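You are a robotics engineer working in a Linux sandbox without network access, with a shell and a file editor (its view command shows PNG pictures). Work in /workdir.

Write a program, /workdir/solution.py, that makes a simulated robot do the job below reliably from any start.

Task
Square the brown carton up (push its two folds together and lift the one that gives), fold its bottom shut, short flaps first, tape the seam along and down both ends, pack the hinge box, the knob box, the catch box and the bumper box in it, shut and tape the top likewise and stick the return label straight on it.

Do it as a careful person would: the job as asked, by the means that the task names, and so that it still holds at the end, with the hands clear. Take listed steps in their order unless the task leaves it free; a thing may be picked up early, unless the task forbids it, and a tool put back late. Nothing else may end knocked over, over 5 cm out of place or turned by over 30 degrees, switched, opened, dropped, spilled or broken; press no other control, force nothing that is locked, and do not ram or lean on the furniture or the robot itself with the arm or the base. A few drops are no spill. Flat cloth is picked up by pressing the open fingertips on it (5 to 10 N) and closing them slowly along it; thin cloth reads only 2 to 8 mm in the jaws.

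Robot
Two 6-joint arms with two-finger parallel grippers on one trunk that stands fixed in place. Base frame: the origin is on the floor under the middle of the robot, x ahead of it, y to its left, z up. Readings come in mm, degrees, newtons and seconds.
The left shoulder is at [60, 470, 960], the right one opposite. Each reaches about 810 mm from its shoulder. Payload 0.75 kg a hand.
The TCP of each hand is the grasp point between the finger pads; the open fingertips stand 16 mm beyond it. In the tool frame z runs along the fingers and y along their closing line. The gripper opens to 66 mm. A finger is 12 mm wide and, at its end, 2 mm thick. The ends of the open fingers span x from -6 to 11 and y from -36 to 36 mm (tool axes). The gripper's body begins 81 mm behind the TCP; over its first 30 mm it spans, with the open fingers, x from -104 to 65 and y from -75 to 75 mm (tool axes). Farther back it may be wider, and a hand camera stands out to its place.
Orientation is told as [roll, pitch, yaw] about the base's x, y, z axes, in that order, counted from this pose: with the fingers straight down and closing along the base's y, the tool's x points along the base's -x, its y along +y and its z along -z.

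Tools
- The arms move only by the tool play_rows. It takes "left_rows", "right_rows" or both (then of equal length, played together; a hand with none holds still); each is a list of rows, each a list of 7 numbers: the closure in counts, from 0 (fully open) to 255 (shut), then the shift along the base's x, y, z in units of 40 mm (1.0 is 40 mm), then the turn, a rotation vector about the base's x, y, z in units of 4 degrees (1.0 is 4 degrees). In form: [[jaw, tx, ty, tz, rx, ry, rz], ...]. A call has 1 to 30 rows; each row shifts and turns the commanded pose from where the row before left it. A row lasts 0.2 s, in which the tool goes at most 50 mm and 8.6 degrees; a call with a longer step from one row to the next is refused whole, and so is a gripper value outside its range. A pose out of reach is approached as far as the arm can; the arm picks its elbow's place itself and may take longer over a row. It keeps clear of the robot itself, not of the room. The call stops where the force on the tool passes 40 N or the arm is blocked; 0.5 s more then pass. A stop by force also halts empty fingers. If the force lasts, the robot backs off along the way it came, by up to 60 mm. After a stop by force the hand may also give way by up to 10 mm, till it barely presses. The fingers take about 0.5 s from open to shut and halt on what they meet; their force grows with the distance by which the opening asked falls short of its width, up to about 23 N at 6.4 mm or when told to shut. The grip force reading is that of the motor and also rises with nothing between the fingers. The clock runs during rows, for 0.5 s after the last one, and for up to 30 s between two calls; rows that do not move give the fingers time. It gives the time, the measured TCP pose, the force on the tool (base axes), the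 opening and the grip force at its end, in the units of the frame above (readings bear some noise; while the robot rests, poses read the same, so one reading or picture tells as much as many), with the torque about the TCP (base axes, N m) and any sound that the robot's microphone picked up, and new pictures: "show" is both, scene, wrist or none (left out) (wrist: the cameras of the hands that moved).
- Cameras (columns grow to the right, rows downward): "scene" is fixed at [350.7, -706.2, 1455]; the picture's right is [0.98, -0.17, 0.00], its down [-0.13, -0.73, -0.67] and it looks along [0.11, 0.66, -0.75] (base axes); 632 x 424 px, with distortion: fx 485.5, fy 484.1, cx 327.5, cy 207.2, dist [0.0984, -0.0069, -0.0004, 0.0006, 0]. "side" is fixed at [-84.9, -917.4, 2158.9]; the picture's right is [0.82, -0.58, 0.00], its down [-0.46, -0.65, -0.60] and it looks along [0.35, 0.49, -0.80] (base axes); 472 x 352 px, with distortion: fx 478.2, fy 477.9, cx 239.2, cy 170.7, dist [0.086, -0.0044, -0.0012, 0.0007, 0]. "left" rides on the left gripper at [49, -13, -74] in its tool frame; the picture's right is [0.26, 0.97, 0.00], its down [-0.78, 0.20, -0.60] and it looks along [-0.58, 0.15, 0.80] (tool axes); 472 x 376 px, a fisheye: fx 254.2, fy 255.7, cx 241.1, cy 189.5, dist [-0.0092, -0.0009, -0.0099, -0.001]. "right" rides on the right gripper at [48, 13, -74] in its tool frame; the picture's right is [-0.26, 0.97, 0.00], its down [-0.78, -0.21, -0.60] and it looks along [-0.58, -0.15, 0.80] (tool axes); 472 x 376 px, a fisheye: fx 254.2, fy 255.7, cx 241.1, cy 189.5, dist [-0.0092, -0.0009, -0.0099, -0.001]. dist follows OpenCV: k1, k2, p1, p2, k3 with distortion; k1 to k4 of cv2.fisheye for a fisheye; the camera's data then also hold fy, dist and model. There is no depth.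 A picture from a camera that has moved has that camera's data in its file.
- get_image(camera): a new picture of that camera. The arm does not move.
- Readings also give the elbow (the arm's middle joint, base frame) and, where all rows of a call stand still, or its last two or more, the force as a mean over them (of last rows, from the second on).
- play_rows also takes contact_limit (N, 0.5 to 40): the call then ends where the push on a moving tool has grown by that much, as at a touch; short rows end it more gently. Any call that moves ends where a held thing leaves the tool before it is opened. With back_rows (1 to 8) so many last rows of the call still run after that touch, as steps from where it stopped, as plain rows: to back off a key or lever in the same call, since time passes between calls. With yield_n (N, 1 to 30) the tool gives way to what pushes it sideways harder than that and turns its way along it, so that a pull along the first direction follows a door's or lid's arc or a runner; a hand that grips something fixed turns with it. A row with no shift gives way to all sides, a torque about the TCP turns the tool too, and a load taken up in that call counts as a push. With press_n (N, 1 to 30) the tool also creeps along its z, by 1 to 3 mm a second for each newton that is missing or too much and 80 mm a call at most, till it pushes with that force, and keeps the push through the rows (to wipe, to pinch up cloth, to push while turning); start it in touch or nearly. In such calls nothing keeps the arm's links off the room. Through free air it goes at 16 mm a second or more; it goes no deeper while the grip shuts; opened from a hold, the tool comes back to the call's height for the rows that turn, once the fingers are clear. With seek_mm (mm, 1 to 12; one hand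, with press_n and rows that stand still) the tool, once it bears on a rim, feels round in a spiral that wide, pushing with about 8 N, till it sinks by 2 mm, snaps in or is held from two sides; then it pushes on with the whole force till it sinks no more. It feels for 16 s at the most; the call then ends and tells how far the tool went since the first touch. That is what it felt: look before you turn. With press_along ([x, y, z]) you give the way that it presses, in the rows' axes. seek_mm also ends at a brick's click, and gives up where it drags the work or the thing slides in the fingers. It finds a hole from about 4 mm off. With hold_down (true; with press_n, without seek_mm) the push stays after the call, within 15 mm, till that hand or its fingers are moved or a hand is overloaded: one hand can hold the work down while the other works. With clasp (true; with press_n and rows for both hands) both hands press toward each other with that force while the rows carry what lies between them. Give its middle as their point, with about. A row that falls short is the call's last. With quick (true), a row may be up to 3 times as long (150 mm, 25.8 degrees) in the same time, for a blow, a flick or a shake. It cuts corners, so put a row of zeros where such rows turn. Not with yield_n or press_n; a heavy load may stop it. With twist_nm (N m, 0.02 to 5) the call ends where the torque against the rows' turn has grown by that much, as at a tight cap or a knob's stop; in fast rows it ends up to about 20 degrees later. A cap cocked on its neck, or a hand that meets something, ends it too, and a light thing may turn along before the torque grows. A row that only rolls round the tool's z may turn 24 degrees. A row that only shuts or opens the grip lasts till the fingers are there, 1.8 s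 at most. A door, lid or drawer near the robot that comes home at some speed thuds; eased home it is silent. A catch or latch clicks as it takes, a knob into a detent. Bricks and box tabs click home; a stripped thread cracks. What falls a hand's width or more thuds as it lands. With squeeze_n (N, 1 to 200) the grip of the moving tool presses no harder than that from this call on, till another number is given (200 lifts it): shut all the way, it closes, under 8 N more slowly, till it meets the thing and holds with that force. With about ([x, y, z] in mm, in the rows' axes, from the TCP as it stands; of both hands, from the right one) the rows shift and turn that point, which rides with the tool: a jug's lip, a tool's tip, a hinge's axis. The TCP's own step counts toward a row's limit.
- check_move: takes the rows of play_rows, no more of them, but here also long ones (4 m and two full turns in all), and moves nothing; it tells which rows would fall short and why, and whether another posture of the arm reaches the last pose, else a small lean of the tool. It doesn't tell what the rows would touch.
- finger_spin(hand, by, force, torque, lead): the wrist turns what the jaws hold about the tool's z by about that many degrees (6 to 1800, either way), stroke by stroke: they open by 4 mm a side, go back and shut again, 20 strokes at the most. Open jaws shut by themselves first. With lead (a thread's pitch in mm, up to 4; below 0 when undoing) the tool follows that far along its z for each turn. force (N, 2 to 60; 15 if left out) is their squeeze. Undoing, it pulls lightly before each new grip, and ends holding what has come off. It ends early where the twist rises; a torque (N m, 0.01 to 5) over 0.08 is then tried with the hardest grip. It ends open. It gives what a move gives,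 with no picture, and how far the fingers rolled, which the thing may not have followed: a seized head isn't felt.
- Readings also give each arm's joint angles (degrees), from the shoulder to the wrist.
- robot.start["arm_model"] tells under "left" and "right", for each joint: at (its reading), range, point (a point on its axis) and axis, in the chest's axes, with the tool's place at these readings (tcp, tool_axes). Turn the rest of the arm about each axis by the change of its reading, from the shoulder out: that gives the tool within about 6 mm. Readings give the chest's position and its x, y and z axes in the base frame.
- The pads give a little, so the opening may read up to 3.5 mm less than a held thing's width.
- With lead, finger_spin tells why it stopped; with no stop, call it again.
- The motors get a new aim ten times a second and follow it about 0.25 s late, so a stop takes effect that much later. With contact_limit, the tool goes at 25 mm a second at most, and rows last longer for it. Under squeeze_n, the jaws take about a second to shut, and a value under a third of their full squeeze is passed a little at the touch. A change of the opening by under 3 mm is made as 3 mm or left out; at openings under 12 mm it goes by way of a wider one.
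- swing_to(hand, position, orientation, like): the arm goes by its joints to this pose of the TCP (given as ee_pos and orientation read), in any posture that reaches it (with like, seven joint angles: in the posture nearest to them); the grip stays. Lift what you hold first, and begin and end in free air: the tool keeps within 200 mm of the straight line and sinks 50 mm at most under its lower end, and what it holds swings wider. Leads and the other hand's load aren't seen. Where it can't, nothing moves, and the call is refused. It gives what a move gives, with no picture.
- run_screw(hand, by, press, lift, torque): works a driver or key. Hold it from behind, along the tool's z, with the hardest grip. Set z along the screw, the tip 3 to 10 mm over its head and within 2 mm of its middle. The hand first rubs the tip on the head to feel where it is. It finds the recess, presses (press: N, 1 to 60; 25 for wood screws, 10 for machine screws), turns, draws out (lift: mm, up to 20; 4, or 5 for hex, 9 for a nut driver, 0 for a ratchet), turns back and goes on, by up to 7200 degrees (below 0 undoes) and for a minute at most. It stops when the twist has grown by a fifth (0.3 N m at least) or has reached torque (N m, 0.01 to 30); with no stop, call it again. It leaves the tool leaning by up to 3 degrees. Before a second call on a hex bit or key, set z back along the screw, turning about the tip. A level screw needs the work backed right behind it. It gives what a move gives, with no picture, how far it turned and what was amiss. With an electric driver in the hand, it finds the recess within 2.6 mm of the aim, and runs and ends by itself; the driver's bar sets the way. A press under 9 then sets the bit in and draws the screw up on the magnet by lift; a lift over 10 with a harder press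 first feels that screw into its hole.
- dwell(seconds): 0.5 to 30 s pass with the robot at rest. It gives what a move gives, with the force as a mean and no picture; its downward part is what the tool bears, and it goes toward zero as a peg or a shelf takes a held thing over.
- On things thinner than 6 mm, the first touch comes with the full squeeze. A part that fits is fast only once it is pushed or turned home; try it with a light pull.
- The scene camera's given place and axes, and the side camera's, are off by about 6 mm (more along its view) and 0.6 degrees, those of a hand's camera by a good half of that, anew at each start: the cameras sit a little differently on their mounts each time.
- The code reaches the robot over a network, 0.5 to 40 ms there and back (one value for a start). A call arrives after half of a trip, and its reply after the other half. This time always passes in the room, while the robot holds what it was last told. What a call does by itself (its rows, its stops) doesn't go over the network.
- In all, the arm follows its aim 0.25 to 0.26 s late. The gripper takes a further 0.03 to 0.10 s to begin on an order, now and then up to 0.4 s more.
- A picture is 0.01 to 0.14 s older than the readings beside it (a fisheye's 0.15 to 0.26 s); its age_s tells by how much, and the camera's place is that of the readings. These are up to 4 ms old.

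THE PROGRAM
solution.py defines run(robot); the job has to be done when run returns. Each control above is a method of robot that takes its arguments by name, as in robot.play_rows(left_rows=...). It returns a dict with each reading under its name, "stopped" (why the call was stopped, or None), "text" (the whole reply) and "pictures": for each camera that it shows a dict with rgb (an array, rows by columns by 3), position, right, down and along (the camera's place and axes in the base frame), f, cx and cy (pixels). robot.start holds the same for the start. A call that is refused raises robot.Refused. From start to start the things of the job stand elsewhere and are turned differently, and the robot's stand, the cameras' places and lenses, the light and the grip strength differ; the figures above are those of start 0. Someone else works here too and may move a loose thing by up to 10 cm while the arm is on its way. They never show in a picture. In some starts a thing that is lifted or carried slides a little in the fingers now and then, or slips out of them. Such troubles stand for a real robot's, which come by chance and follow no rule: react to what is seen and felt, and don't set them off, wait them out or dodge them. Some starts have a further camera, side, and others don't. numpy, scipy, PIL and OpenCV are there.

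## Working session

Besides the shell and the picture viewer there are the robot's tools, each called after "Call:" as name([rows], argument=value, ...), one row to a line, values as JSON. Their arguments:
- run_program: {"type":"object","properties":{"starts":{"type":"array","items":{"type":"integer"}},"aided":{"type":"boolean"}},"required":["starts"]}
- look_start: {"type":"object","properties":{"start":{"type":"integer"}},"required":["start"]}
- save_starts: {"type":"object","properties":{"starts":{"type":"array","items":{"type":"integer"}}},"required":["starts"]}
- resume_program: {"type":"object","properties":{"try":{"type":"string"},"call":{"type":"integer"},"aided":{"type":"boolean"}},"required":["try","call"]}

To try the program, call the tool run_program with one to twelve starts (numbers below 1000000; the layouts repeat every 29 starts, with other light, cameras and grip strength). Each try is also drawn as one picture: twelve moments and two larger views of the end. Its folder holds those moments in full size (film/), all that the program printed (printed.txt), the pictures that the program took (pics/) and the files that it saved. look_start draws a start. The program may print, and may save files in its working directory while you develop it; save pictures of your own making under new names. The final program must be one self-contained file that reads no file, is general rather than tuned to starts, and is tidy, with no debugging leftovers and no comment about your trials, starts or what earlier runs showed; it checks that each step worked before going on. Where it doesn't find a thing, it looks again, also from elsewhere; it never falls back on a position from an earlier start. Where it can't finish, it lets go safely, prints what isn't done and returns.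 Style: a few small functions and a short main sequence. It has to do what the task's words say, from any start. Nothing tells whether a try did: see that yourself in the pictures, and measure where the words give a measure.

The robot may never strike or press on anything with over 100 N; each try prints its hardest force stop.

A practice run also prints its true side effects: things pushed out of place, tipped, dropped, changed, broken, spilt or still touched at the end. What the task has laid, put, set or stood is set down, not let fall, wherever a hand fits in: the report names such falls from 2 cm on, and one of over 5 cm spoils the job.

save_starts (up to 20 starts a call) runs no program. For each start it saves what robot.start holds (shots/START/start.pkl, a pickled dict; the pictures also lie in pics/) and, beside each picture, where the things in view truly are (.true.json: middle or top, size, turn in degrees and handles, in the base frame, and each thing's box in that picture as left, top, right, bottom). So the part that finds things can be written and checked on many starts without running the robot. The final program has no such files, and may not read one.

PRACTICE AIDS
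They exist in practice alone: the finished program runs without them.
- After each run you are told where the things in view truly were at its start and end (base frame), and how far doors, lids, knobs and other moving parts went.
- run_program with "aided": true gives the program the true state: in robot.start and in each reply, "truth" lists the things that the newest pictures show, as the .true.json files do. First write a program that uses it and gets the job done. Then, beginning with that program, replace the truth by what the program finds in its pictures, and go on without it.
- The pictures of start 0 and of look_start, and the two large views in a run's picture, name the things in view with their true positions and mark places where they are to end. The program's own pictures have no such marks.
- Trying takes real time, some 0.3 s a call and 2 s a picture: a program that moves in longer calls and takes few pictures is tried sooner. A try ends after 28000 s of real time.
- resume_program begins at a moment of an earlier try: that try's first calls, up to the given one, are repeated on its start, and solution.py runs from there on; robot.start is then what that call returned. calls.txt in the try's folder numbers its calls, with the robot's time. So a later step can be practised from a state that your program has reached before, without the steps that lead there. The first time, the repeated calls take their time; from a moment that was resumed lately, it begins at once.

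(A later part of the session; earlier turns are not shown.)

```bash
cd /workdir; cat s/1geo.py s/2see.py s/3rig.py
```

```text
"""Erects, packs, tapes and labels the carton. Millimetres, degrees and newtons, in the base frame."""
import re
from contextlib import suppress

import cv2
import numpy as np
from scipy.linalg import block_diag
from scipy.spatial.transform import Rotation

TABLE = 740.0
UP = np.array([0.0, 0.0, 1.0])
SHOULDER = {"left": np.array([60.0, 470.0, 960.0]), "right": np.array([60.0, -470.0, 960.0])}
STIFFNESS = np.array([78.0, 250, 227, 38, 70, 10])  # N m per radian, from the waist to the wrist
TIP = 16.0
RIM, FLAP = 103, 74  # the height of the carton's walls, and what its open flaps add
OPEN, SHUT = 0, 255
BOXES = {"catch": (70, 44, 28), "bumper": (60, 40, 24), "hinge": (92, 50, 30), "knob": (78, 52, 40)}
BOX_PAINTS = {"catch": ("red", "white"), "bumper": ("yellow", "grass", "white"), "hinge": ("blue", "white"), "knob": ("green", "white")}
FOOTPRINT = np.array([(s, w, 0) for s in np.linspace(-0.5, 0.5, 7) for w in np.linspace(-0.5, 0.5, 5)])


class Failed(Exception):
    pass


# ---------------------------------------------------------------- geometry

def vec(*v):
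    return np.array(v, float)


def unit(v):
    return np.asarray(v, float) / np.linalg.norm(v)


def sin(deg):
    return np.sin(np.radians(deg))


def cos(deg):
    return np.cos(np.radians(deg))


def heading(deg):
    return vec(cos(deg), sin(deg), 0)


def bearing(v):
    return float(np.degrees(np.arctan2(v[1], v[0])))


def wrap(deg, about=0.0, period=360.0):
    return (deg - about + period / 2) % period - period / 2 + about


def spun(degrees):
    return cv2.Rodrigues(np.radians(degrees))[0]


def turn(axis, deg):
    return spun(unit(axis) * deg)


def rotvec(R):
    return Rotation.from_matrix(R).as_rotvec(degrees=True)


def tool(azimuth, tilt, roll=0.0):
    """Tool axes: the fingers lean from straight down by tilt towards azimuth, then roll about themselves."""
    return turn(UP, azimuth) @ turn((0, 1, 0), -tilt) @ np.diag([-1.0, 1, -1]) @ turn(UP, roll)


def at_tip(point, R, *jaw, aside=0.0):
    """The way point that puts the fingertips at a point; with aside, the upper fingertip that far from the middle (lower, if negative)."""
    return (point - TIP * R[:, 2] - np.sign(R[2, 1]) * aside * R[:, 1], R, *jaw)


def jaw_for(width):
    return int(round(SHUT * (1 - width / 66)))


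class Frame:
    """A place on the table, and the size of what stands there. Its coordinates are s along u, w along v and z above the table."""

    def __init__(self, x, y, yaw, size=(0, 0, 0)):
        self.c, self.yaw, self.u, self.v = vec(x, y, TABLE), yaw, heading(yaw), heading(yaw + 90)
        self.pose, self.size = vec(x, y, yaw), vec(*size)

    def at(self, s, w, z):
        return self.c + s * self.u + w * self.v + z * UP

    def of(self, p):
        return (p - self.c) @ np.array([self.u, self.v, UP]).T

    def moved(self, s, w, size=None):
        return Frame(*self.at(s, w, 0)[:2], self.yaw, self.size if size is None else size)

    def towards(self, other, share):
        return Frame(*(self.pose + share * (other.pose - self.pose)), self.size)

    def footprint(self):
        return self.c + FOOTPRINT * self.size @ np.array([self.u, self.v, UP])


def clearance(points, things):
    """How far the points keep from the nearest of some things; negative inside one."""
    gaps = [(abs(F.of(points)) - F.size * (0.5, 0.5, 1)).max(1).min() for F in things]
    return min(gaps, default=99)


def gap(F, things):
    return min(clearance(F.footprint(), things), *(clearance(thing.footprint(), [F]) for thing in things))


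# ---------------------------------------------------------------- the arm

def joints(side, p, R):
    """Waist, shoulder, elbow, forearm roll, wrist bend and wrist roll for a TCP pose; the arm is straight if it is too far."""
    w = p - 200 * R[:, 2] - SHOULDER[side]
    d = np.clip(np.linalg.norm(w), 60, 605.8)
    upper = np.degrees(np.arctan2(np.hypot(w[0], w[1]), w[2]) - np.arccos((305.9 ** 2 + d * d - 300 ** 2) / (2 * 305.9 * d)))
    fore = upper + 180 - np.degrees(np.arccos((305.9 ** 2 + 300 ** 2 - d * d) / (2 * 305.9 * 300)))
    M = tool(bearing(w), 180 - fore).T @ R
    return vec(bearing(w), upper - 11.3, fore - upper + 11.3, bearing(M[:, 2]), bearing((M[2, 2], np.hypot(*M[:2, 2]))), bearing((-M[2, 0], M[2, 1])))


def posed(side, q):
    """The TCP pose for these joint angles."""
    out, upper, fore = heading(q[0]), q[1] + 11.3, q[1] + q[2]
    wrist = SHOULDER[side] + 305.9 * (sin(upper) * out + cos(upper) * UP) + 300 * (sin(fore) * out + cos(fore) * UP)
    R = tool(q[0], 180 - fore) @ turn(UP, q[3]) @ turn((0, 1, 0), q[4]) @ turn(UP, q[5])
    return wrist + 200 * R[:, 2], R


def nudged(side, p, R, change):
    """The pose after the joints have turned a little."""
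    q = joints(side, p, R)
    after, R = posed(side, q + change)
    return p + after - posed(side, q)[0], R


def pushing(side, pose, force, torque=None):
    """The way point at which the soft joints, held at the pose, exert a force and a torque about the TCP (or else at the fingertips)."""
    p, R = pose[:2]
    torque = np.cross(TIP * R[:, 2], force) if torque is None else torque
    loads = [(q - p) @ force + np.radians(rotvec(Q @ R.T)) @ torque for q, Q in (nudged(side, p, R, e) for e in np.eye(6))]
    return (*nudged(side, p, R, 3.283 * vec(*loads) / STIFFNESS), *pose[2:])


def slack(side, p, R, *_):
    """The least that a pose leaves of the joints' ranges, the arm's reach and the way to its stand; negative where it can't be had."""
    q, reach = joints(side, p, R)[1:], 604 - np.linalg.norm(p - 200 * R[:, 2] - SHOULDER[side])
    stand = (p + BODY @ R.T - (195, 1e4, 855)).max(1).min()
    return min(*(q - (-99, -99, -168, 12, -168)), *((68, 175, 168, 122, 168) - q), reach, stand)


def ease(side, path):
    """The least slack along a path; negative where the wrist would have to flip."""
    flips = np.abs(np.diff([joints(side, *w[:2]) for w in path], axis=0)).max(initial=0) > 170
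    return min(-50 if flips else 99, *(slack(side, *w) for w in path))


def lattice(x, y, z):
    return np.stack(np.meshgrid(*(np.linspace(a, b, 2 + int((b - a) / 14)) for a, b in (x, y, z))), -1).reshape(-1, 3)


# Points of the hand behind its fingers, in tool axes: finger roots, rail, both cameras and wrist.
BODY = np.vstack([lattice((-37, 20), (-60, 60), (-75, -52)), lattice((-22, 22), (-75, 75), (-100, -75)), lattice((45, 65), (-26, 26), (-92, -72)),
                  lattice((-104, -55), (-21, 21), (-125, -80)), lattice((-28, 28), (-35, 35), (-215, -100))])
FINGERS = np.array([(x, side * (33 + thick * share), z) for z, thick in ((16, 2), (4, 7), (-8, 13), (-20, 18), (-35, 25))
                    for x in (-7, 11) for side in (-1, 1) for share in (0, 1)], float)
HAND = np.vstack([BODY, FINGERS])


def above(p, R, floor):
    """The pose, raised if need be till all of the hand is that high above the table."""
    return p + max(0, TABLE + floor - p[2] - (HAND @ R[2]).min()) * UP, R


def within_reach(side, p, R):
    """The pose, drawn towards the shoulder if it would stretch the arm."""
    w = p - 200 * R[:, 2] - SHOULDER[side]
    excess = np.hypot(*w[:2]) - np.sqrt(max(598 ** 2 - w[2] ** 2, 0))
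    return p - max(excess, 0) * heading(bearing(w)), R


def cloud(p, R, *_):
    return p + HAND @ R.T


# ---------------------------------------------------------------- pictures

# Each paint's typical log(red / green) and log(blue / green), once the picture is balanced on the table's colour.
PAINTS = {"table": [(-.29, 0), (-.21, -.01)], "dark": [(0, 0), (-.06, .08), (.05, -.09)], "card": [(.19, -.28), (.26, -.41)],
          "orange": [(.4, -.53), (.42, -.8)], "yellow": [(.21, -.95), (.18, -.68)], "red": [(.7, -.08)], "blue": [(-.4, .42), (-.22, .3)],
          "green": [(-.47, -.35), (-.28, -.2)], "grass": [(0, -.33), (-.03, -.6), (-.04, -.82), (.08, -.48)], "white": []}
CARD = ("card", "orange")
CAMERAS = ("left", "right", "scene", "side")


class Calibration:
    """For each camera, the error of its mounting (shift, turn) and the zero errors of the six joints that carry it."""

    def __init__(self):
        self.errors, self.balance = np.zeros((4, 12)), {}
        on_hand, fixed = [2.5] * 3 + [0.3] * 3 + [1, 0.8, 1, 2.5, 2, 2.5], [5] * 3 + [0.5] * 3 + [1] * 6
        self.trust = np.diag(vec(*on_hand * 2, *fixed * 2) ** -2)

    def of(self, camera):
        return self.errors[CAMERAS.index(camera)]


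def paint_map(rgb, camera, balances):
    """The index of each pixel's paint."""
    level = np.log(cv2.GaussianBlur(rgb, (0, 0), 0.7) + 4)
    tone = np.dstack([level[..., 0] - level[..., 1], level[..., 2] - level[..., 1], level.mean(-1)])
    table = tone[(tone[..., 0] < -0.17) & (abs(tone[..., 1]) < 0.16) & (tone[..., 2] > 3.8)]
    if len(table) > 6000:
        balances[camera] = np.median(table, axis=0) + (0.29, 0, 0)
    tone -= balances.get(camera, vec(0, 0, 4.7))
    kinds, samples = zip(*[(i, s) for i, paint in enumerate(PAINTS.values()) for s in paint])
    paint = np.uint8(kinds)[np.argmin([(tone[..., 0] - a) ** 2 + (tone[..., 1] - b) ** 2 for a, b in samples], axis=0)]
    paint[(paint == 1) & (tone[..., 2] > 0.05)] = len(PAINTS) - 1
    paint[rgb.max(-1) < 22] = 1
    return paint


class View:
    """A picture and its camera, which is fixed or rides on a hand whose pose was read."""

    def __init__(self, camera, data, calibration, read=None):
        self.camera, self.data, self.calibration, self.read = camera, data, calibration, read
        self.rgb = np.float32(data["rgb"])
        self.paint = paint_map(self.rgb, camera, calibration.balance)
        p, R = read or (np.zeros(3), np.eye(3))
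        self.mount = (data["position"] - p) @ R, R.T @ np.column_stack([data[k] for k in ("right", "down", "along")])

    def shows(self, paints, hiding=("dark",)):
        """1 where the picture has one of the paints, 0 where something may hide them, else -1."""
        return np.float32([1 if name in paints else 0 if name in hiding else -1 for name in PAINTS])[self.paint]

    def place(self, errors=None):
        errors = self.calibration.of(self.camera) if errors is None else errors
        p, R = nudged(self.camera, *self.read, errors[6:]) if self.read else (np.zeros(3), np.eye(3))
        return p + R @ (self.mount[0] + errors[:3]), R @ self.mount[1] @ spun(errors[3:6])

    def pixels(self, points, errors=None):
        origin, axes = self.place(errors)
        x, y, z = np.moveaxis((points - origin) @ axes, -1, 0)
        k = self.data["dist"]
        if self.data["model"] == "fisheye":
            r = np.hypot(x, y) + 1e-9
            angle = np.arctan2(r, z)
            scale = angle / r * np.polyval([*k[3::-1], 1], np.minimum(angle, 1.2) ** 2)
        else:
            z = np.maximum(z, 1)
            scale = np.polyval([k[4], k[1], k[0], 1], np.minimum((x * x + y * y) / z / z, 1.5)) / z
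        return np.stack([self.data["f"] * x * scale + self.data["cx"], self.data["fy"] * y * scale + self.data["cy"]], -1)


def sample(image, pixels, smooth=cv2.INTER_NEAREST):
    return cv2.remap(image, np.float32(pixels), None, smooth)


def rim(faces, count=12):
    """Points round each four-cornered face."""
    return faces[:, :, None] + (np.arange(count) + 0.5)[:, None] / count * (np.roll(faces, -1, 1) - faces)[:, :, None]


def cover(view, pixels):
    mask = np.zeros(view.paint.shape, np.uint8)
    for face in pixels:
        cv2.fillPoly(mask, [np.int32(8 * np.clip(face.reshape(-1, 2), -3000, 3000))], 1, shift=3)
    return mask


def match(view, evidence, pixels, reach):
    """The points of a thing's outline that have an edge of the picture within reach: their numbers, normals, edge places and
    weights. Last, how much outline lies on an edge, and how much is in plain sight."""
    mask, along = cover(view, pixels), np.gradient(pixels, axis=2).reshape(-1, 2)
    pixels, step = pixels.reshape(-1, 2), np.linalg.norm(along, axis=1)
    normal = along[:, ::-1] * (1, -1) / (step[:, None] + 1e-9)
    outward = np.diff(np.int8(sample(mask, pixels[:, None] + vec(2.5, -2.5)[:, None] * normal[:, None])))[:, 0]
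    which = np.flatnonzero(outward * (pixels > 4).all(1) * (pixels < vec(*mask.shape[::-1]) - 5).all(1))
    if not len(which):
        return which, normal[which], pixels[which], step[which], np.zeros(2)
    normal, offsets = normal[which] * outward[which, None], np.arange(-reach - 4.0, reach + 5)
    lines = pixels[which, None] + offsets[:, None] * normal[:, None]
    seen = sample(evidence, lines)
    edge = cv2.filter2D(seen, -1, vec(1, 1, 1, 0, 0, 0, -1, -1, -1)[None] / 6) > 0.8
    nearest = offsets[np.argmin(np.where(edge, abs(offsets), 99), axis=1)]
    slope = np.linalg.norm(np.gradient(sample(view.rgb, lines, cv2.INTER_LINEAR), axis=1), axis=2)
    weight = slope ** 4 * edge * (abs(offsets - nearest[:, None]) < 4) + 1e-9
    shift, found, share = weight @ offsets / weight.sum(1), edge.any(1), np.minimum(step[which], 12) / 12
    agrees = found & (abs(shift) < 2.5)
    plain = agrees | (seen[:, [reach, -reach - 1]] != 0).all(1)
    return which[found], normal[found], (pixels[which] + shift[:, None] * normal)[found], share[found], vec(share @ agrees, share @ plain)


def slopes_of(view, outlines, errors, found):
    """How far each matched point misses its edge, and how that changes with the shape's parameters and the camera's errors."""
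    which, normal, edges = found[:3]
    miss = lambda points, errors: ((view.pixels(points.reshape(-1, 3)[which], errors) - edges) * normal).sum(1)
    base = miss(outlines[0], errors)
    changed = [miss(points, errors) for points in outlines[1:]] + [miss(outlines[0], errors + 0.01 * e) for e in np.eye(12)]
    return base, (np.array(changed) - base).T / 0.01


class Fit:
    """A shape's parameters, fitted to its outline in some views together with the calibration and a little play in each view."""

    def __init__(self, shape, guess, doubt, views, evidence, reaches=(30, 22, 14, 8, 5, 5)):
        self.calibration, n = views[0].calibration, len(guess)
        prior = np.r_[guess, self.calibration.errors.ravel(), np.zeros(6 * len(views))]
        trust = block_diag(np.diag((vec(*doubt) + 1e-3) ** -2), self.calibration.trust, np.diag(np.tile([1.0] * 3 + [16] * 3, len(views))))
        spread = np.zeros((len(views), 12, len(prior)))
        for i, view in enumerate(views):
            spread[i, :, n + 12 * CAMERAS.index(view.camera):][:, :12] = np.eye(12)
            spread[i, :6, n + 48 + 6 * i:][:, :6] = np.eye(6)
        x = prior.copy()
        for reach in reaches:
            outlines = [rim(shape(*x[:n] + 0.01 * e)) for e in np.eye(n + 1, n, -1)]
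            found = [match(view, seen, view.pixels(outlines[0], to @ x), reach) for view, seen, to in zip(views, evidence, spread)]
            parts = [slopes_of(view, outlines, to @ x, f) for view, to, f in zip(views, spread, found)]
            slopes = np.vstack([s @ np.vstack([np.eye(n, len(x)), to]) for (_, s), to in zip(parts, spread)])
            base, share, step = np.concatenate([b for b, _ in parts]), np.concatenate([f[3] for f in found]), np.zeros(len(x))
            for _ in range(6):
                weighted = slopes.T * share / 6 / (1 + ((base + slopes @ step) / (0.3 * reach)) ** 2) ** 2
                step = -np.linalg.solve(weighted @ slopes + trust, weighted @ base + trust @ (x - prior))
            x += step
        covariance = np.linalg.inv(weighted @ slopes + trust)
        self.values, self.doubt = x[:n], np.sqrt(np.diag(covariance))[:n]
        self.errors, self.covariance = x[n:n + 48].reshape(4, 12), covariance[n:n + 48, n:n + 48]
        self.agreed, self.plain = sum(f[4] for f in found)
        self.score, self.share = 2 * self.agreed - self.plain, self.agreed / (self.plain + 1)

    def learn(self):
        self.calibration.errors, self.calibration.trust = self.errors, np.linalg.inv(self.covariance)


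def scan(shape, guess, span, turns, views, evidence, cell=5):
    """Likely poses of a shape, best first: its shadow as cast from each camera is slid over that picture's plan of the table."""
    faces = shape(*guess)
    level, half = faces[..., 2].mean(), int(1.6 * abs(faces[..., :2] - guess[:2]).max() / cell) + 4
    steps = cell * np.arange(-(span // cell) - half, span // cell + half + 1)
    grid = np.dstack(np.broadcast_arrays(guess[0] + steps, guess[1] + steps[:, None], level))
    plans, found = [sample(seen, view.pixels(grid)) for view, seen in zip(views, evidence)], []
    for by in turns:
        pose, score = guess + by * np.eye(len(guess))[2], 0
        faces = shape(*pose)
        for view, plan in zip(views, plans):
            eye, mask = view.place()[0], np.zeros((2 * half + 1,) * 2, np.float32)
            shadow = eye + (faces - eye) * (eye[2] - level) / np.maximum(eye[2] - faces[..., 2:], 20)
            for face in (shadow[..., :2] - guess[:2]) / cell + half:
                cv2.fillPoly(mask, [np.int32(8 * face)], 1, shift=3)
            ring = cv2.dilate(mask, np.ones((7, 7))) - mask
            score = score + cv2.matchTemplate(plan, mask - ring * np.float32(min(1, mask.sum() / (ring.sum() + 1))), cv2.TM_CCORR)
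        _, best, _, place = cv2.minMaxLoc(score)
        pose[:2] += cell * (vec(*place) - span // cell)
        found.append((best, pose))
    return [pose for _, pose in sorted(found, key=lambda f: -f[0])]


def find(shape, paints, guess, views, span, turns, doubt=(), hiding=("dark",), reaches=(14, 10, 7, 5, 5), tries=2):
    """The best fit of a shape of these paints within span of the guess."""
    stressed = [view.shows(paints[:1], (*hiding, *paints)) for view in views]
    starts = scan(shape, vec(*guess), span, turns, views, [np.maximum(seen, (1 + 2 * ("white" in paints[1:])) * seen) for seen in stressed])
    evidence = [view.shows(paints, hiding) for view in views]
    return max((Fit(shape, pose, (30, 30, 20, *doubt), views, evidence, reaches) for pose in starts[:tries]), key=lambda fit: fit.score)


# ---------------------------------------------------------------- the things' shapes

def block(F, s, w, z):
    """The six faces of a block that spans these ranges in a frame."""
    corners = np.array([F.at(a, b, c) for a in s for b in w for c in z])
    return corners[[[0, 1, 3, 2], [4, 5, 7, 6], [0, 1, 5, 4], [2, 3, 7, 6], [0, 2, 6, 4], [1, 3, 7, 5]]]


def box_shape(length, width, height):
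    return lambda x, y, yaw, z=0.0: block(Frame(x, y, yaw), (-length / 2, length / 2), (-width / 2, width / 2), (z, z + height))


def flat_carton(x, y, yaw):
    F = Frame(x, y, yaw)
    return np.concatenate([block(F, (-186, 35), (-127, 127), (0, 4)), block(F, (35, 186), (-123, 123), (2, 6)),
                           block(F, (-186, -35), (-123, 123), (6, 10)), block(F, (-35, 186), (-127, 127), (9, 12.5))])


def lying_carton(x, y, yaw, angle, end):
    """The carton on its front wall, with its short walls raised by an angle and its far end at w = end."""
    F = Frame(x, y, yaw)
    ring = [(-113 + 226 * i + 155 * k * cos(angle), 157 * k * sin(angle)) for i, k in ((0, 0), (1, 0), (1, 1), (0, 1))]
    walls = [[F.at(s, w, z) for (s, z), w in ((a, end), (b, end), (b, -126), (a, -126))] for a, b in zip(ring, ring[1:] + ring[:1])]
    return np.array(walls + [[F.at(s, end, z) for s, z in ring]] * int(end < 100))


def upright_carton(x, y, yaw, skew, top, near, far, left, right):
    """The carton with the rim of its walls at the height top, and its four upper flaps folded in by these angles."""
    F = Frame(x, y, yaw)
    F.v = heading(yaw + 90 + skew)
    faces = [*block(F, (-113.5, 113.5), (-78.5, 78.5), (0, top))]
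    for side, angle, short in ((-1, near, left), (1, far, right)):
        w, z = side * (77.5 - 76 * sin(angle)), top + 1 + 76 * cos(angle)
        faces.append([F.at(-110, side * 77.5, top), F.at(110, side * 77.5, top), F.at(110, w, z), F.at(-110, w, z)])
        s, z = side * (112.5 - 76 * sin(short)), top - 3 + 76 * cos(short)
        faces.append([F.at(side * 112.5, -74, top - 3), F.at(side * 112.5, 74, top - 3), F.at(s, 74, z), F.at(s, -74, z)])
    return np.array(faces)


def label_shape(z):
    return lambda x, y, yaw: block(Frame(x, y, yaw), (-38, 38), (-57, 57), (z, z))[5:]


# The tape gun's blue handle and hub, from the middle of its roller, in the axes that it has lying on the table.
SECTION = [(25.8, -15), (40.8, -15), (44.3, -11.5), (44.3, 11.5), (40.8, 15), (25.8, 15), (22.3, 11.5), (22.3, -11.5)]
HANDLE = np.array([[(x0, *a), (x0, *b), (x1, *b), (x1, *a)] for a, b in zip(SECTION, SECTION[1:] + SECTION[:1])
                   for x0, x1 in ((-296.5, -240), (-240, -166.5))])
HUB = np.array([[(38 * cos(a + b) - 107, 38 * sin(a + b) + 59.5, 24) for b in (0, 30, 180, 210)] for a in range(0, 180, 30)])


def lying_gun(x, y, yaw):
    return Frame(x, y, yaw).at(141.5, -51, 30) + np.vstack([HANDLE, HUB]) @ turn(UP, yaw).T


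# ---------------------------------------------------------------- moving and looking

class Hand:
    """One arm: its pose as read, the reading aimed at, and the command that should bring that reading about."""

    def __init__(self, name, calibration):
        self.name, self.calibration, self.jaw = name, calibration, OPEN

    def corrected(self, p, R, sign=1):
        return nudged(self.name, p, R, sign * self.calibration.of(self.name)[6:])

    @property
    def pose(self):
        return self.corrected(*self.reading)

    @property
    def aim(self):
        return self.corrected(*self.target)

    def tip(self, aside=0.0):
        p, R = self.pose
        return p + TIP * R[:, 2] + np.sign(R[2, 1]) * aside * R[:, 1]

    def read(self, reply, anew):
        R = Rotation.from_euler("xyz", reply[self.name + "_orientation"], degrees=True).as_matrix() @ tool(0, 0)
        self.reading, self.width = (vec(*reply[self.name + "_ee_pos"]), R), reply[self.name + "_gripper_width"]
        self.force = vec(*reply[self.name + "_contact_force"])
        if anew:
            self.target, self.drift = self.reading, np.zeros(3)
            self.command = self.lead(*self.aim, self.jaw)

    def trim(self):
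        """In free air, what the hand is off its aim goes into the next command."""
        self.command = (self.command[0] + self.reading[0] - self.target[0], *self.command[1:])

    def lead(self, p, R, jaw):
        """Makes the pose the hand's aim, and gives the command that allows for the joints' errors, sag and friction."""
        before, self.target, self.jaw = joints(self.name, *self.target), self.corrected(p, R, -1), jaw
        q = joints(self.name, *self.target)
        self.drift = np.clip(self.drift + (q - before)[:3] / 0.15, -1, 1)
        load = 6.6 * sin(q[1] + 11.3) + 4.0 * sin(q[1] + q[2])
        extra = vec(0.1, 0.28 + 0.06 * load, 0.42) * self.drift - vec(0, 0.25 + 0.11 * load, 0.45)
        return (*nudged(self.name, *self.target, np.r_[extra, 0, 0, 0]), jaw)


def split(poses, goals, length, angle):
    """Steps from the poses to the goals, as many for every hand, within a length, an angle and what shoulder and elbow do with ease."""
    n = 1
    for h in goals:
        (p, R), (p1, R1) = poses[h][:2], goals[h][:2]
        a, b = joints(h.name, p, R), joints(h.name, p1, R1)
        n = int(np.ceil(max(n, np.linalg.norm(p1 - p) / length, np.linalg.norm(rotvec(R1 @ R.T)) / angle,
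                            abs(b[1] - a[1]) / np.interp(b[1], (25, 55), (7, 4)), abs(b[2] - a[2]) / 9)))
    between = lambda a, b, k: (a[0] + k * (b[0] - a[0]), spun(k * rotvec(b[1] @ a[1].T)) @ a[1], b[2])
    return [{h: between(poses[h], goals[h], k / n) for h in goals} for k in range(1, n + 1)]


def flight(hand, goal, floor):
    """Way points that rise, cross joint by joint with all of the hand above the floor height, and come down on the goal."""
    lifted = lambda pose: within_reach(hand.name, *above(*pose[:2], floor))
    a, b = (joints(hand.name, *lifted(pose)) for pose in (hand.aim, goal))
    way = [lifted(posed(hand.name, a + (b - a) * k)) for k in np.linspace(0, 1, 7)]
    return way[:1] + [(*pose, *goal[2:]) for pose in way[1:]] + [goal]


class Rig:
    """The two arms and the cameras."""

    def __init__(self, robot):
        self.robot, self.calibration = robot, Calibration()
        self.left, self.right = self.hands = Hand("left", self.calibration), Hand("right", self.calibration)
        self.note(robot.start, True)
        self.first = [self.view(*item) for item in robot.start["pictures"].items()]
        self.fixed = [view.camera for view in self.first if not view.read]

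    def note(self, reply, anew=False):
        self.reply = reply
        for hand in self.hands:
            hand.read(reply, anew)

    def view(self, camera, data):
        return View(camera, data, self.calibration, {hand.name: hand.reading for hand in self.hands}.get(camera))

    def look(self, *cameras):
        return [self.view(name, self.robot.get_image(camera=name)["pictures"][name]) for name in cameras]

    def move(self, paths, speed=150.0, spin=35.0, rest=0, **options):
        """The hands go through their way points (TCP, axes[, jaw]) together. Gives the sounds heard meanwhile."""
        paths = {h: [path] if isinstance(path, tuple) else path for h, path in paths.items()}
        steps, heard = [{h: h.command for h in paths}], ""
        for i in range(max(map(len, paths.values()))):
            goals = {h: (*path[min(i, len(path) - 1)], h.jaw)[:3] for h, path in paths.items()}
            for step in split({h: h.aim for h in paths}, goals, 0.2 * speed, 0.2 * spin):
                steps += split(steps[-1], {h: h.lead(*step[h]) for h in paths}, 49.0, 8.4)
        steps += steps[-1:] * rest
        for first in range(0, len(steps) - 1, 30):
            part, rows = steps[first:first + 31], {}
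            for h in paths:
                poses, h.command = [step[h] for step in part], part[-1][h]
                rows[h.name + "_rows"] = [[int(b[2]), *((b[0] - a[0]) / 40).tolist(), *(rotvec(b[1] @ a[1].T) / 4).tolist()]
                                          for a, b in zip(poses, poses[1:])]
            reply = self.robot.play_rows(**rows, **options)
            short = re.findall(r"short by ([\d.]+) mm and ([\d.]+) degrees", reply["text"])
            stop = reply["stopped"] or ("out of reach" if any(float(mm) > 12 or float(deg) > 6 for mm, deg in short) else None)
            self.note(reply, bool(stop))
            if stop:
                raise Failed(f"a move was stopped: {stop}")
            heard += reply.get("heard") or ""
        return heard

    def settle(self, paths, speed=150.0, spin=35.0):
        """A move that comes to rest in free air."""
        self.move(paths, speed, spin, rest=2)
        for hand in paths:
            hand.trim()

    def fly(self, goals, floor=195):
        self.settle({h: flight(h, goal, floor) for h, goal in goals.items()}, 220, 42)

    def shift(self, hand, by, **options):
        p, R = hand.aim
        self.move({hand: (p + by, R)}, **options)

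    def grip(self, hand, jaw, rest=2, **options):
        self.move({hand: (*hand.aim, jaw)}, rest=rest, **options)

    def wait(self, seconds):
        self.note(self.robot.dwell(seconds=seconds))


def gaze(target, distance, azimuth, tilt, roll=0.0):
    """The hand's pose that has a target well in view of its camera, beside the fingers."""
    R = tool(azimuth, tilt, roll)
    return target - R @ vec(48 - distance * sin(15), 0, distance * cos(15) - 74), R
```

```bash
cd /workdir; cat s/4job.py s/5boxes.py s/6carton.py
```

```text
# ---------------------------------------------------------------- finding the things

# Pairs of looks at the table, for the left and the right hand: target x and y, distance, azimuth, tilt and roll.
SURVEY = [((600, 170, 340, -25, 12, 0), (450, 0, 380, 65, 32, -20)), ((430, 200, 360, -5, 15, -30), (440, -170, 360, 40, 8, 35)),
          ((430, -20, 370, -85, 22, -35), (470, -330, 380, -20, 20, -35)), ((440, -160, 380, -45, 32, 20), (520, -520, 400, -5, 0, 0))]
HOME = {"left": (vec(340, 300, 1020), tool(-35, 15)), "right": (vec(340, -380, 1020), tool(35, 15))}


class Job(Rig):
    """The robot, and what is known of the things on the table."""

    def __init__(self, robot):
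        super().__init__(robot)
        self.boxes = {}
        self.carton = self.gun = self.feeder = self.table = self.spot = self.gun_rest = self.held = None

    def things(self, *but):
        return [F for F in (*self.boxes.values(), self.carton, self.gun, self.feeder) if F not in but]

    def inside(self, points):
        """How far the points keep from the table's edge."""
        return min(cv2.pointPolygonTest(self.table, tuple(p[:2]), True) for p in points)

    def park(self, *hands):
        away = {h: (*HOME[h.name], OPEN) for h in hands if np.linalg.norm(h.aim[0] - HOME[h.name][0]) > 5}
        if away:
            self.fly(away)

    def look_round(self, aside=0.0):
        views = []
        for pair in SURVEY:
            self.fly({h: (*above(*gaze(vec(x, y + aside, TABLE), *rest), 195), OPEN) for h, (x, y, *rest) in zip(self.hands, pair)})
            views += self.look("left", "right")
        return views + self.look(*self.fixed)


def sure(fit, share=0.7, least=15):
    return fit.share > share and fit.agreed > least


def find_flat(views, near=None):
    guess, span = ((450, -250, -85), 300) if near is None else (near.pose, 130)
    fit = find(flat_carton, ["card"], guess, views, span, range(-45, 46, 10), reaches=(40, 30, 22, 14, 8, 5, 5))
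    if sure(fit, 0.75, 80):
        fit.learn()
        return Frame(*fit.values, (372, 254, 13))


def find_box(name, views, near=None):
    """A box as it lies: on its bottom or, after a fall, on a side or an end."""
    length, width, height = BOXES[name]
    guess, span = ((450, 60, 0), 340) if near is None else (near.pose, 130)
    best = None
    for size in ((length, width, height), (length, height, width), (width, height, length)):
        fit = find(box_shape(*size), BOX_PAINTS[name], guess, views, span, range(0, 180, 20))
        if best is None or fit.score > best[0].score:
            best = fit, size
        if sure(fit, 0.85):
            break
    if sure(best[0]):
        if len(views) > 2:
            best[0].learn()
        return Frame(*best[0].values, best[1])


def find_gun(views, near=None):
    guess, span = ((500, -560, 15), 260) if near is None else (near.pose, 130)
    fit = find(lying_gun, ["blue"], guess, views, span, range(-72, 73, 12))
    if sure(fit):
        return Frame(*fit.values, (307, 125, 58))


def find_feeder(views, near=None, span=130):
    """The feeder, by the label on it."""
    guess, span = ((600, 170, -90), 260) if near is None else (near.moved(0, -26).pose, span)
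    fit = find(label_shape(75), ["white"], guess, views, span, range(-45, 46, 15), hiding=())
    if sure(fit, 0.3, 20):
        return Frame(*fit.values).moved(0, 26, (120, 122, 75))


def find_table(views):
    """The outline of the table's top."""
    grid = np.dstack([*np.mgrid[150:800:5, -900:600:5], np.full((130, 300), TABLE)])
    seen = sum(sample(view.shows(["table"]), view.pixels(grid)) > 0 for view in views)
    return cv2.convexHull(np.float32(grid[cv2.morphologyEx(np.uint8(seen > 1), cv2.MORPH_OPEN, np.ones((7, 7))) > 0][:, :2]))


def survey(job):
    """Looks the table over with both hands, which also calibrates them, till everything is found."""
    for aside in (0, 60, -60):
        views = job.look_round(aside) + [view for view in job.first if view.read and not aside]
        job.carton = find_flat(views)
        job.boxes = {name: find_box(name, views) for name in BOXES}
        job.carton, job.gun, job.feeder = find_flat(views, job.carton), find_gun(views), find_feeder(views)
        if None not in job.things():
            job.table = find_table(views)
            return
    raise Failed("not all things were found on the table")


# ---------------------------------------------------------------- carrying boxes

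def grasp(box, flip, tilt, lean=0.0, ahead=0.0, floor=0.0):
    """The hand astride a box, which it takes across its width near the top, with the fingers tilted along its length."""
    way, height = heading(box.yaw + flip), max(box.size[2] - 17, 7 + 0.3 * abs(lean))
    return at_tip(box.at(0, 0, floor + height) + (ahead + 14 * sin(tilt)) * way, turn(way, lean) @ tool(box.yaw + flip, tilt))


def raised(pose, by):
    return (pose[0] + by * UP, *pose[1:])


def drawn_back(pose, by):
    return (pose[0] - by * pose[1][:, 2], *pose[1:])


def merit(hand, pose, things):
    """How easy a pose is for the arm, and how clear of the table and the things."""
    points = cloud(*pose)
    return 2 * min(slack(hand.name, *pose), 10) + min(clearance(points, things), points[:len(BODY), 2].min() - TABLE, 12)


def free_places(job, name):
    """The best free places for a box on the left part of the table, with their worth."""
    box = job.boxes[name]
    others = [F.moved(0, 0, F.size + (0, 30, 0)) for F in job.things(box)]

    def worth(F):
        points = F.moved(0, 0, F.size + (0, 10, 0)).footprint()
        least = points[:, 1].min()
        wish = 2 * min(least - 130, 0) + 0.03 * min(least, 230) - 0.01 * F.c[0] + 3 * abs(F.u[1])
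        return 2 * min(clearance(points, others), 8) + 2 * min(job.inside(points[[0, 4, -5, -1]]) - 8, 0) + wish
    places = [Frame(x, y, yaw, box.size) for x in range(290, 590, 15) for y in range(160, 360, 10) for yaw in (-90, -45, 0)]
    return sorted(((worth(F), F) for F in places), key=lambda place: -place[0])[:40]


def plan_carry(job, name, places):
    """The merit of the left hand's best way to carry a box to one of the places, that place, and the grasps at both ends."""
    hand, box, things = job.left, job.boxes[name], job.things(job.boxes[name])
    holds = [(flip, tilt, lean) for flip in (0, 180) for tilt in (0, 12, 24, 36) for lean in (0, -8, 8)]
    holds = sorted(((merit(hand, grasp(box, *h), things) - 0.1 * h[1] - 0.4 * abs(h[2]), h) for h in holds), key=lambda h: -h[0])[:5]
    plans = [(first + worth + merit(hand, grasp(F, flip, *h[1:]), things), F, grasp(box, *h), grasp(F, flip, *h[1:]))
             for first, h in holds for worth, F in places for flip in (0, 180)]
    return max(plans, key=lambda plan: plan[0])


def hover(job, hand, pose, floor):
    """Brings the hand to where its camera sees what it would grasp at this pose, and gives that picture."""
    job.fly({hand: (*within_reach(hand.name, *above(*drawn_back(pose, 135), 75)), OPEN)}, floor)
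    return job.look(hand.name)


def search(job, finder):
    """Looks for a thing that isn't where it was."""
    for aside in (0, 60):
        found = finder(job.look_round(aside))
        if found:
            job.park(*job.hands)
            return found
    raise Failed("a thing is no longer to be found")


def holding(hand, width):
    return width - 7 < hand.width < width + 4


def pick_box(job, hand, name, pose_for, floor):
    """Looks at a box from above its grasp, and takes it. False if it lies elsewhere or wasn't caught."""
    before = job.boxes[name]
    box = find_box(name, hover(job, hand, pose_for(before), floor), before)
    job.boxes[name] = box or search(job, lambda views: find_box(name, views))
    if not box or np.linalg.norm(box.c - before.c) > 25 or abs(wrap(box.yaw - before.yaw, 0, 180)) > 15 or any(box.size != before.size):
        return False
    pose = pose_for(Frame(*box.pose[:2], wrap(box.yaw, before.yaw, 180), box.size))
    job.settle({hand: within_reach(hand.name, *raised(pose, 45))})
    job.move({hand: pose}, speed=70)
    job.grip(hand, SHUT)
    if not holding(hand, box.size[1]):
        job.grip(hand, OPEN)
    job.move({hand: within_reach(hand.name, *raised(pose, 65))}, speed=100)
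    return holding(hand, box.size[1])


def carry(job, name, places):
    """The left hand takes a box to one of the places, which a function gives."""
    hand = job.left
    job.park(job.right)
    for _ in range(8):
        before = job.boxes[name]
        _, place, taken, put = plan_carry(job, name, places())
        follow = lambda F: (F.at(*before.of(taken[0])), turn(UP, F.yaw - before.yaw) @ taken[1])
        if slack("left", *taken) < 6:
            draw_nearer(job, name)
        elif pick_box(job, hand, name, follow, 90 + job.carton.size[2]):
            job.fly({hand: within_reach(hand.name, *raised(put, 55))}, 105)
            if holding(hand, before.size[1]):
                job.move({hand: raised(put, -1)}, speed=70)
                job.grip(hand, OPEN)
                job.move({hand: within_reach(hand.name, *raised(put, 50))})
                job.boxes[name] = place
                return
    raise Failed(f"the {name} box could not be moved")


def pressing(hand, track):
    """The hand's easiest way along a track for its shut fingertips."""
    ways = [[at_tip(p, tool(bearing(p - SHOULDER[hand.name]), tilt), SHUT) for p in track] for tilt in (0, 12, 24, 36, 44)]
    return max(ways, key=lambda way: min(ease(hand.name, way), 12))


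def drag(job, tracks):
    """Presses one hand or both on a thing, and slides it over the table along their tracks."""
    ways = {h: pressing(h, track) for h, track in tracks.items()}
    job.park(*set(job.hands) - set(ways))
    job.fly({h: raised(way[0], 35) for h, way in ways.items()}, 110)
    job.move({h: raised(way[0], 1) for h, way in ways.items()}, speed=80)
    job.move(ways, speed=60, rest=2, press_n=6, press_along=[0, 0, -1])
    job.settle({h: raised(way[-1], 45) for h, way in ways.items()})


def draw_nearer(job, name):
    """Slides a box along a free way towards the left arm."""
    box = job.boxes[name]
    after = lambda by: Frame(*(box.pose + by), box.size)
    room = lambda by: min(clearance(after(k * by).footprint(), job.things(box)) for k in (0.3, 0.6, 1, 1.2))
    by = max((90 * heading(a) for a in range(60, 220, 10)), key=lambda by: min(room(by), 15) + min(job.inside([box.c + by]), 70)
             - 0.2 * np.linalg.norm(box.c + by - SHOULDER["left"]))
    track = box.at(0, 0, box.size[2]) + np.outer((0, 1), by)
    drag(job, {max(job.hands, key=lambda h: ease(h.name, pressing(h, track))): track})
    job.park(*job.hands)
    job.fly({job.left: gaze(box.c + by, 380, bearing(box.c + by - SHOULDER["left"]), 30)})
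    job.boxes[name] = find_box(name, job.look("left"), after(by)) or search(job, lambda views: find_box(name, views))


def make_room(job):
    """Moves the boxes that lie where the carton is handled to the left, the easiest first."""
    for _ in BOXES:
        names = [name for name, box in job.boxes.items() if box.footprint()[:, 1].min() < 120]
        if names:
            name = max(names, key=lambda n: plan_carry(job, n, free_places(job, n))[0] + 0.02 * job.boxes[n].c[1])
            carry(job, name, lambda: free_places(job, name))


# ---------------------------------------------------------------- squaring the carton

def wedging(F, lean, w=-137, z=0):
    """The shut left fingers at the flat carton's near edge, where the lower layer stands out a little."""
    return at_tip(F.at(-60, w, z), tool(F.yaw + 90, 43, 90) @ turn((0, 1, 0), -lean), SHUT)


def lifting(F, twist, tilt, roll):
    """The right hand's lower finger beside the right fold, against it, on the arc that this fold makes, and away again."""
    arc = [(33 + 142 * cos(a), 2 + 142 * sin(a)) for a in (0, 12, 25, 40, 55, 70, 85, 100, 115, 125, 135)]
    return [at_tip(F.at(s, -62, z), tool(F.yaw + 180 - twist, tilt, roll), OPEN, aside=-33) for s, z in [(201, 0), *arc, (15, 168), (115, 180)]]


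def plan_square(job, F):
    """The merit of squaring the carton at this place, and the best lean of the left hand and way of the right."""
    things = job.things(job.carton)
    left = max((merit(job.left, wedging(F, lean, -125, 0), things) - 0.1 * abs(lean - 15), lean) for lean in (10, 20, 30))
    ways = [(lifting(F, twist, tilt, roll), 0.1 * abs(twist - 20) + 0.2 * abs(tilt - 40)) for twist in (20, 40, 0) for tilt in (40, 32) for roll in (90, -90)]
    right = max(((min(merit(job.right, way[0], things), 12 + 2 * ease("right", way[:12:5])) - cost, way) for way, cost in ways), key=lambda w: w[0])
    room = gap(F.moved(-25, 5, F.size + (50, 10, 0)), things)
    firm = job.inside([F.at(-60, -137, 0), F.at(201, -62, 0)])
    behind = max(632, job.table[..., 0].min() + 385) - F.footprint()[:, 0].max()
    return min(left[0], right[0], 15 + room, 10 + firm, 25 + behind), left[1], right[1]


def turning(A, B):
    return [[A.towards(B, k).at(s, w, 10) for k in np.linspace(0, 1, 4)] for s, w in ((-155, -45), (140, 0))]


def plan_slide(job, goal):
    """The merit of the best place to which the right hand slides the flat carton before both turn it to the goal, and that place."""
    F, things = job.carton, job.things(job.carton)

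    def worth(via):
        room = min(gap(a.towards(b, k), things) for a, b in ((F, via), (via, goal)) for k in (0.3, 0.5, 0.7, 0.9))
        return min(room, 15) + 3 * min(ease("left", pressing(job.left, turning(via, goal)[0][:1])), 4) - 5 * (via is not F)
    vias = [Frame(*goal.at(s, w, 0)[:2], F.yaw, F.size) for s in (-50, -25, 0, 25) for w in (-50, -25, 0)]
    return max(((worth(via), via) for via in [F] + vias), key=lambda plan: plan[0])


def see_flat(job, near):
    job.fly({job.right: (*gaze(near.c, 360, bearing(near.c - SHOULDER["right"]), 10), OPEN)})
    job.carton = find_flat(job.look("right", *job.fixed), near) or search(job, find_flat)


def bring_round(job):
    """Slides and turns the flat carton to where both hands can work on it."""
    places = [Frame(x, y, yaw, job.carton.size) for x in range(430, 500, 15) for y in range(-300, -50, 25) for yaw in (-102, -110, -118)]
    best, goal = max(((min(plan_square(job, F)[0], 25) - 0.01 * np.linalg.norm(F.pose - (450, -170, -105)), F) for F in places), key=lambda p: p[0])
    for tries in range(7):
        F = job.carton
        if plan_square(job, F)[0] > best - 6 - 2 * tries:
            return
        via = plan_slide(job, goal)[1]
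        if np.linalg.norm(via.c - F.c) > 15:
            drag(job, {job.right: [F.at(0, 0, 11), via.at(0, 0, 11)]})
        else:
            via = goal
            drag(job, dict(zip(job.hands, turning(F, goal))))
            job.park(job.left)
        see_flat(job, via)
    raise Failed("the flat carton could not be brought within reach")


def touch(job, poses):
    """How much higher than reckoned each hand meets the table at its pose."""
    job.settle({h: raised(pose, 7) for h, pose in poses.items()}, 80)
    job.move({h: h.aim for h in poses}, rest=9, press_n=3, press_along=[0, 0, -1])
    heights = {h: h.pose[0][2] - pose[0][2] for h, pose in poses.items()}
    job.settle({h: raised(pose, heights[h] + 12) for h, pose in poses.items()}, 80)
    return heights


def square(job):
    """The left hand holds the lower layer down, while the right pushes the other fold towards it and lifts that till the creases have set."""
    left, right = job.hands
    _, lean, way = plan_square(job, job.carton)
    job.fly({left: raised(wedging(job.carton, lean), 130), right: raised(way[0], 130)}, 110)
    before, F = job.carton, find_flat(job.look("left", "right"), job.carton)
    if not F or np.linalg.norm(F.pose - before.pose) > 15:
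        raise Failed("the flat carton has moved")
    job.carton, (_, lean, way) = F, plan_square(job, F)
    heights = touch(job, {left: wedging(F, lean), right: way[0]})
    way, edge = [raised(pose, heights[right]) for pose in way], lambda w, z: wedging(F, lean, w, heights[left] + z)
    job.move({left: edge(-137, 6), right: raised(way[0], 7)}, speed=40, rest=1)
    tell(job, 'lev', F)
    job.move({left: edge(-114, 6)}, speed=40, rest=1)
    tell(job, 'in', F, 'l')
    job.move({left: pushing("left", edge(-114, 3.5), 2 * F.v - 10 * UP)}, speed=20, rest=2)
    tell(job, 'pressed %.1f' % (left.tip()[2] - TABLE - heights[left]), F, 'l')
    if not 1.2 < left.tip()[2] - TABLE - heights[left] < 6.5:
        raise Failed("the left fingers missed the carton's lower layer")
    job.move({right: [raised(way[1], 3), *way[2:4]]}, speed=45, rest=1)
    tell(job, '25', F)
    job.carton = F.moved(-75, 10, (227, 254, 157))
    job.move({right: way[4:12]}, speed=100)
    job.wait(12)
    tell(job, '135', F)
    job.move({right: way[12:]})
    job.move({left: [edge(-118, 12), edge(-150, 30), edge(-160, 120)]})
    tell(job, 'off', F)
```

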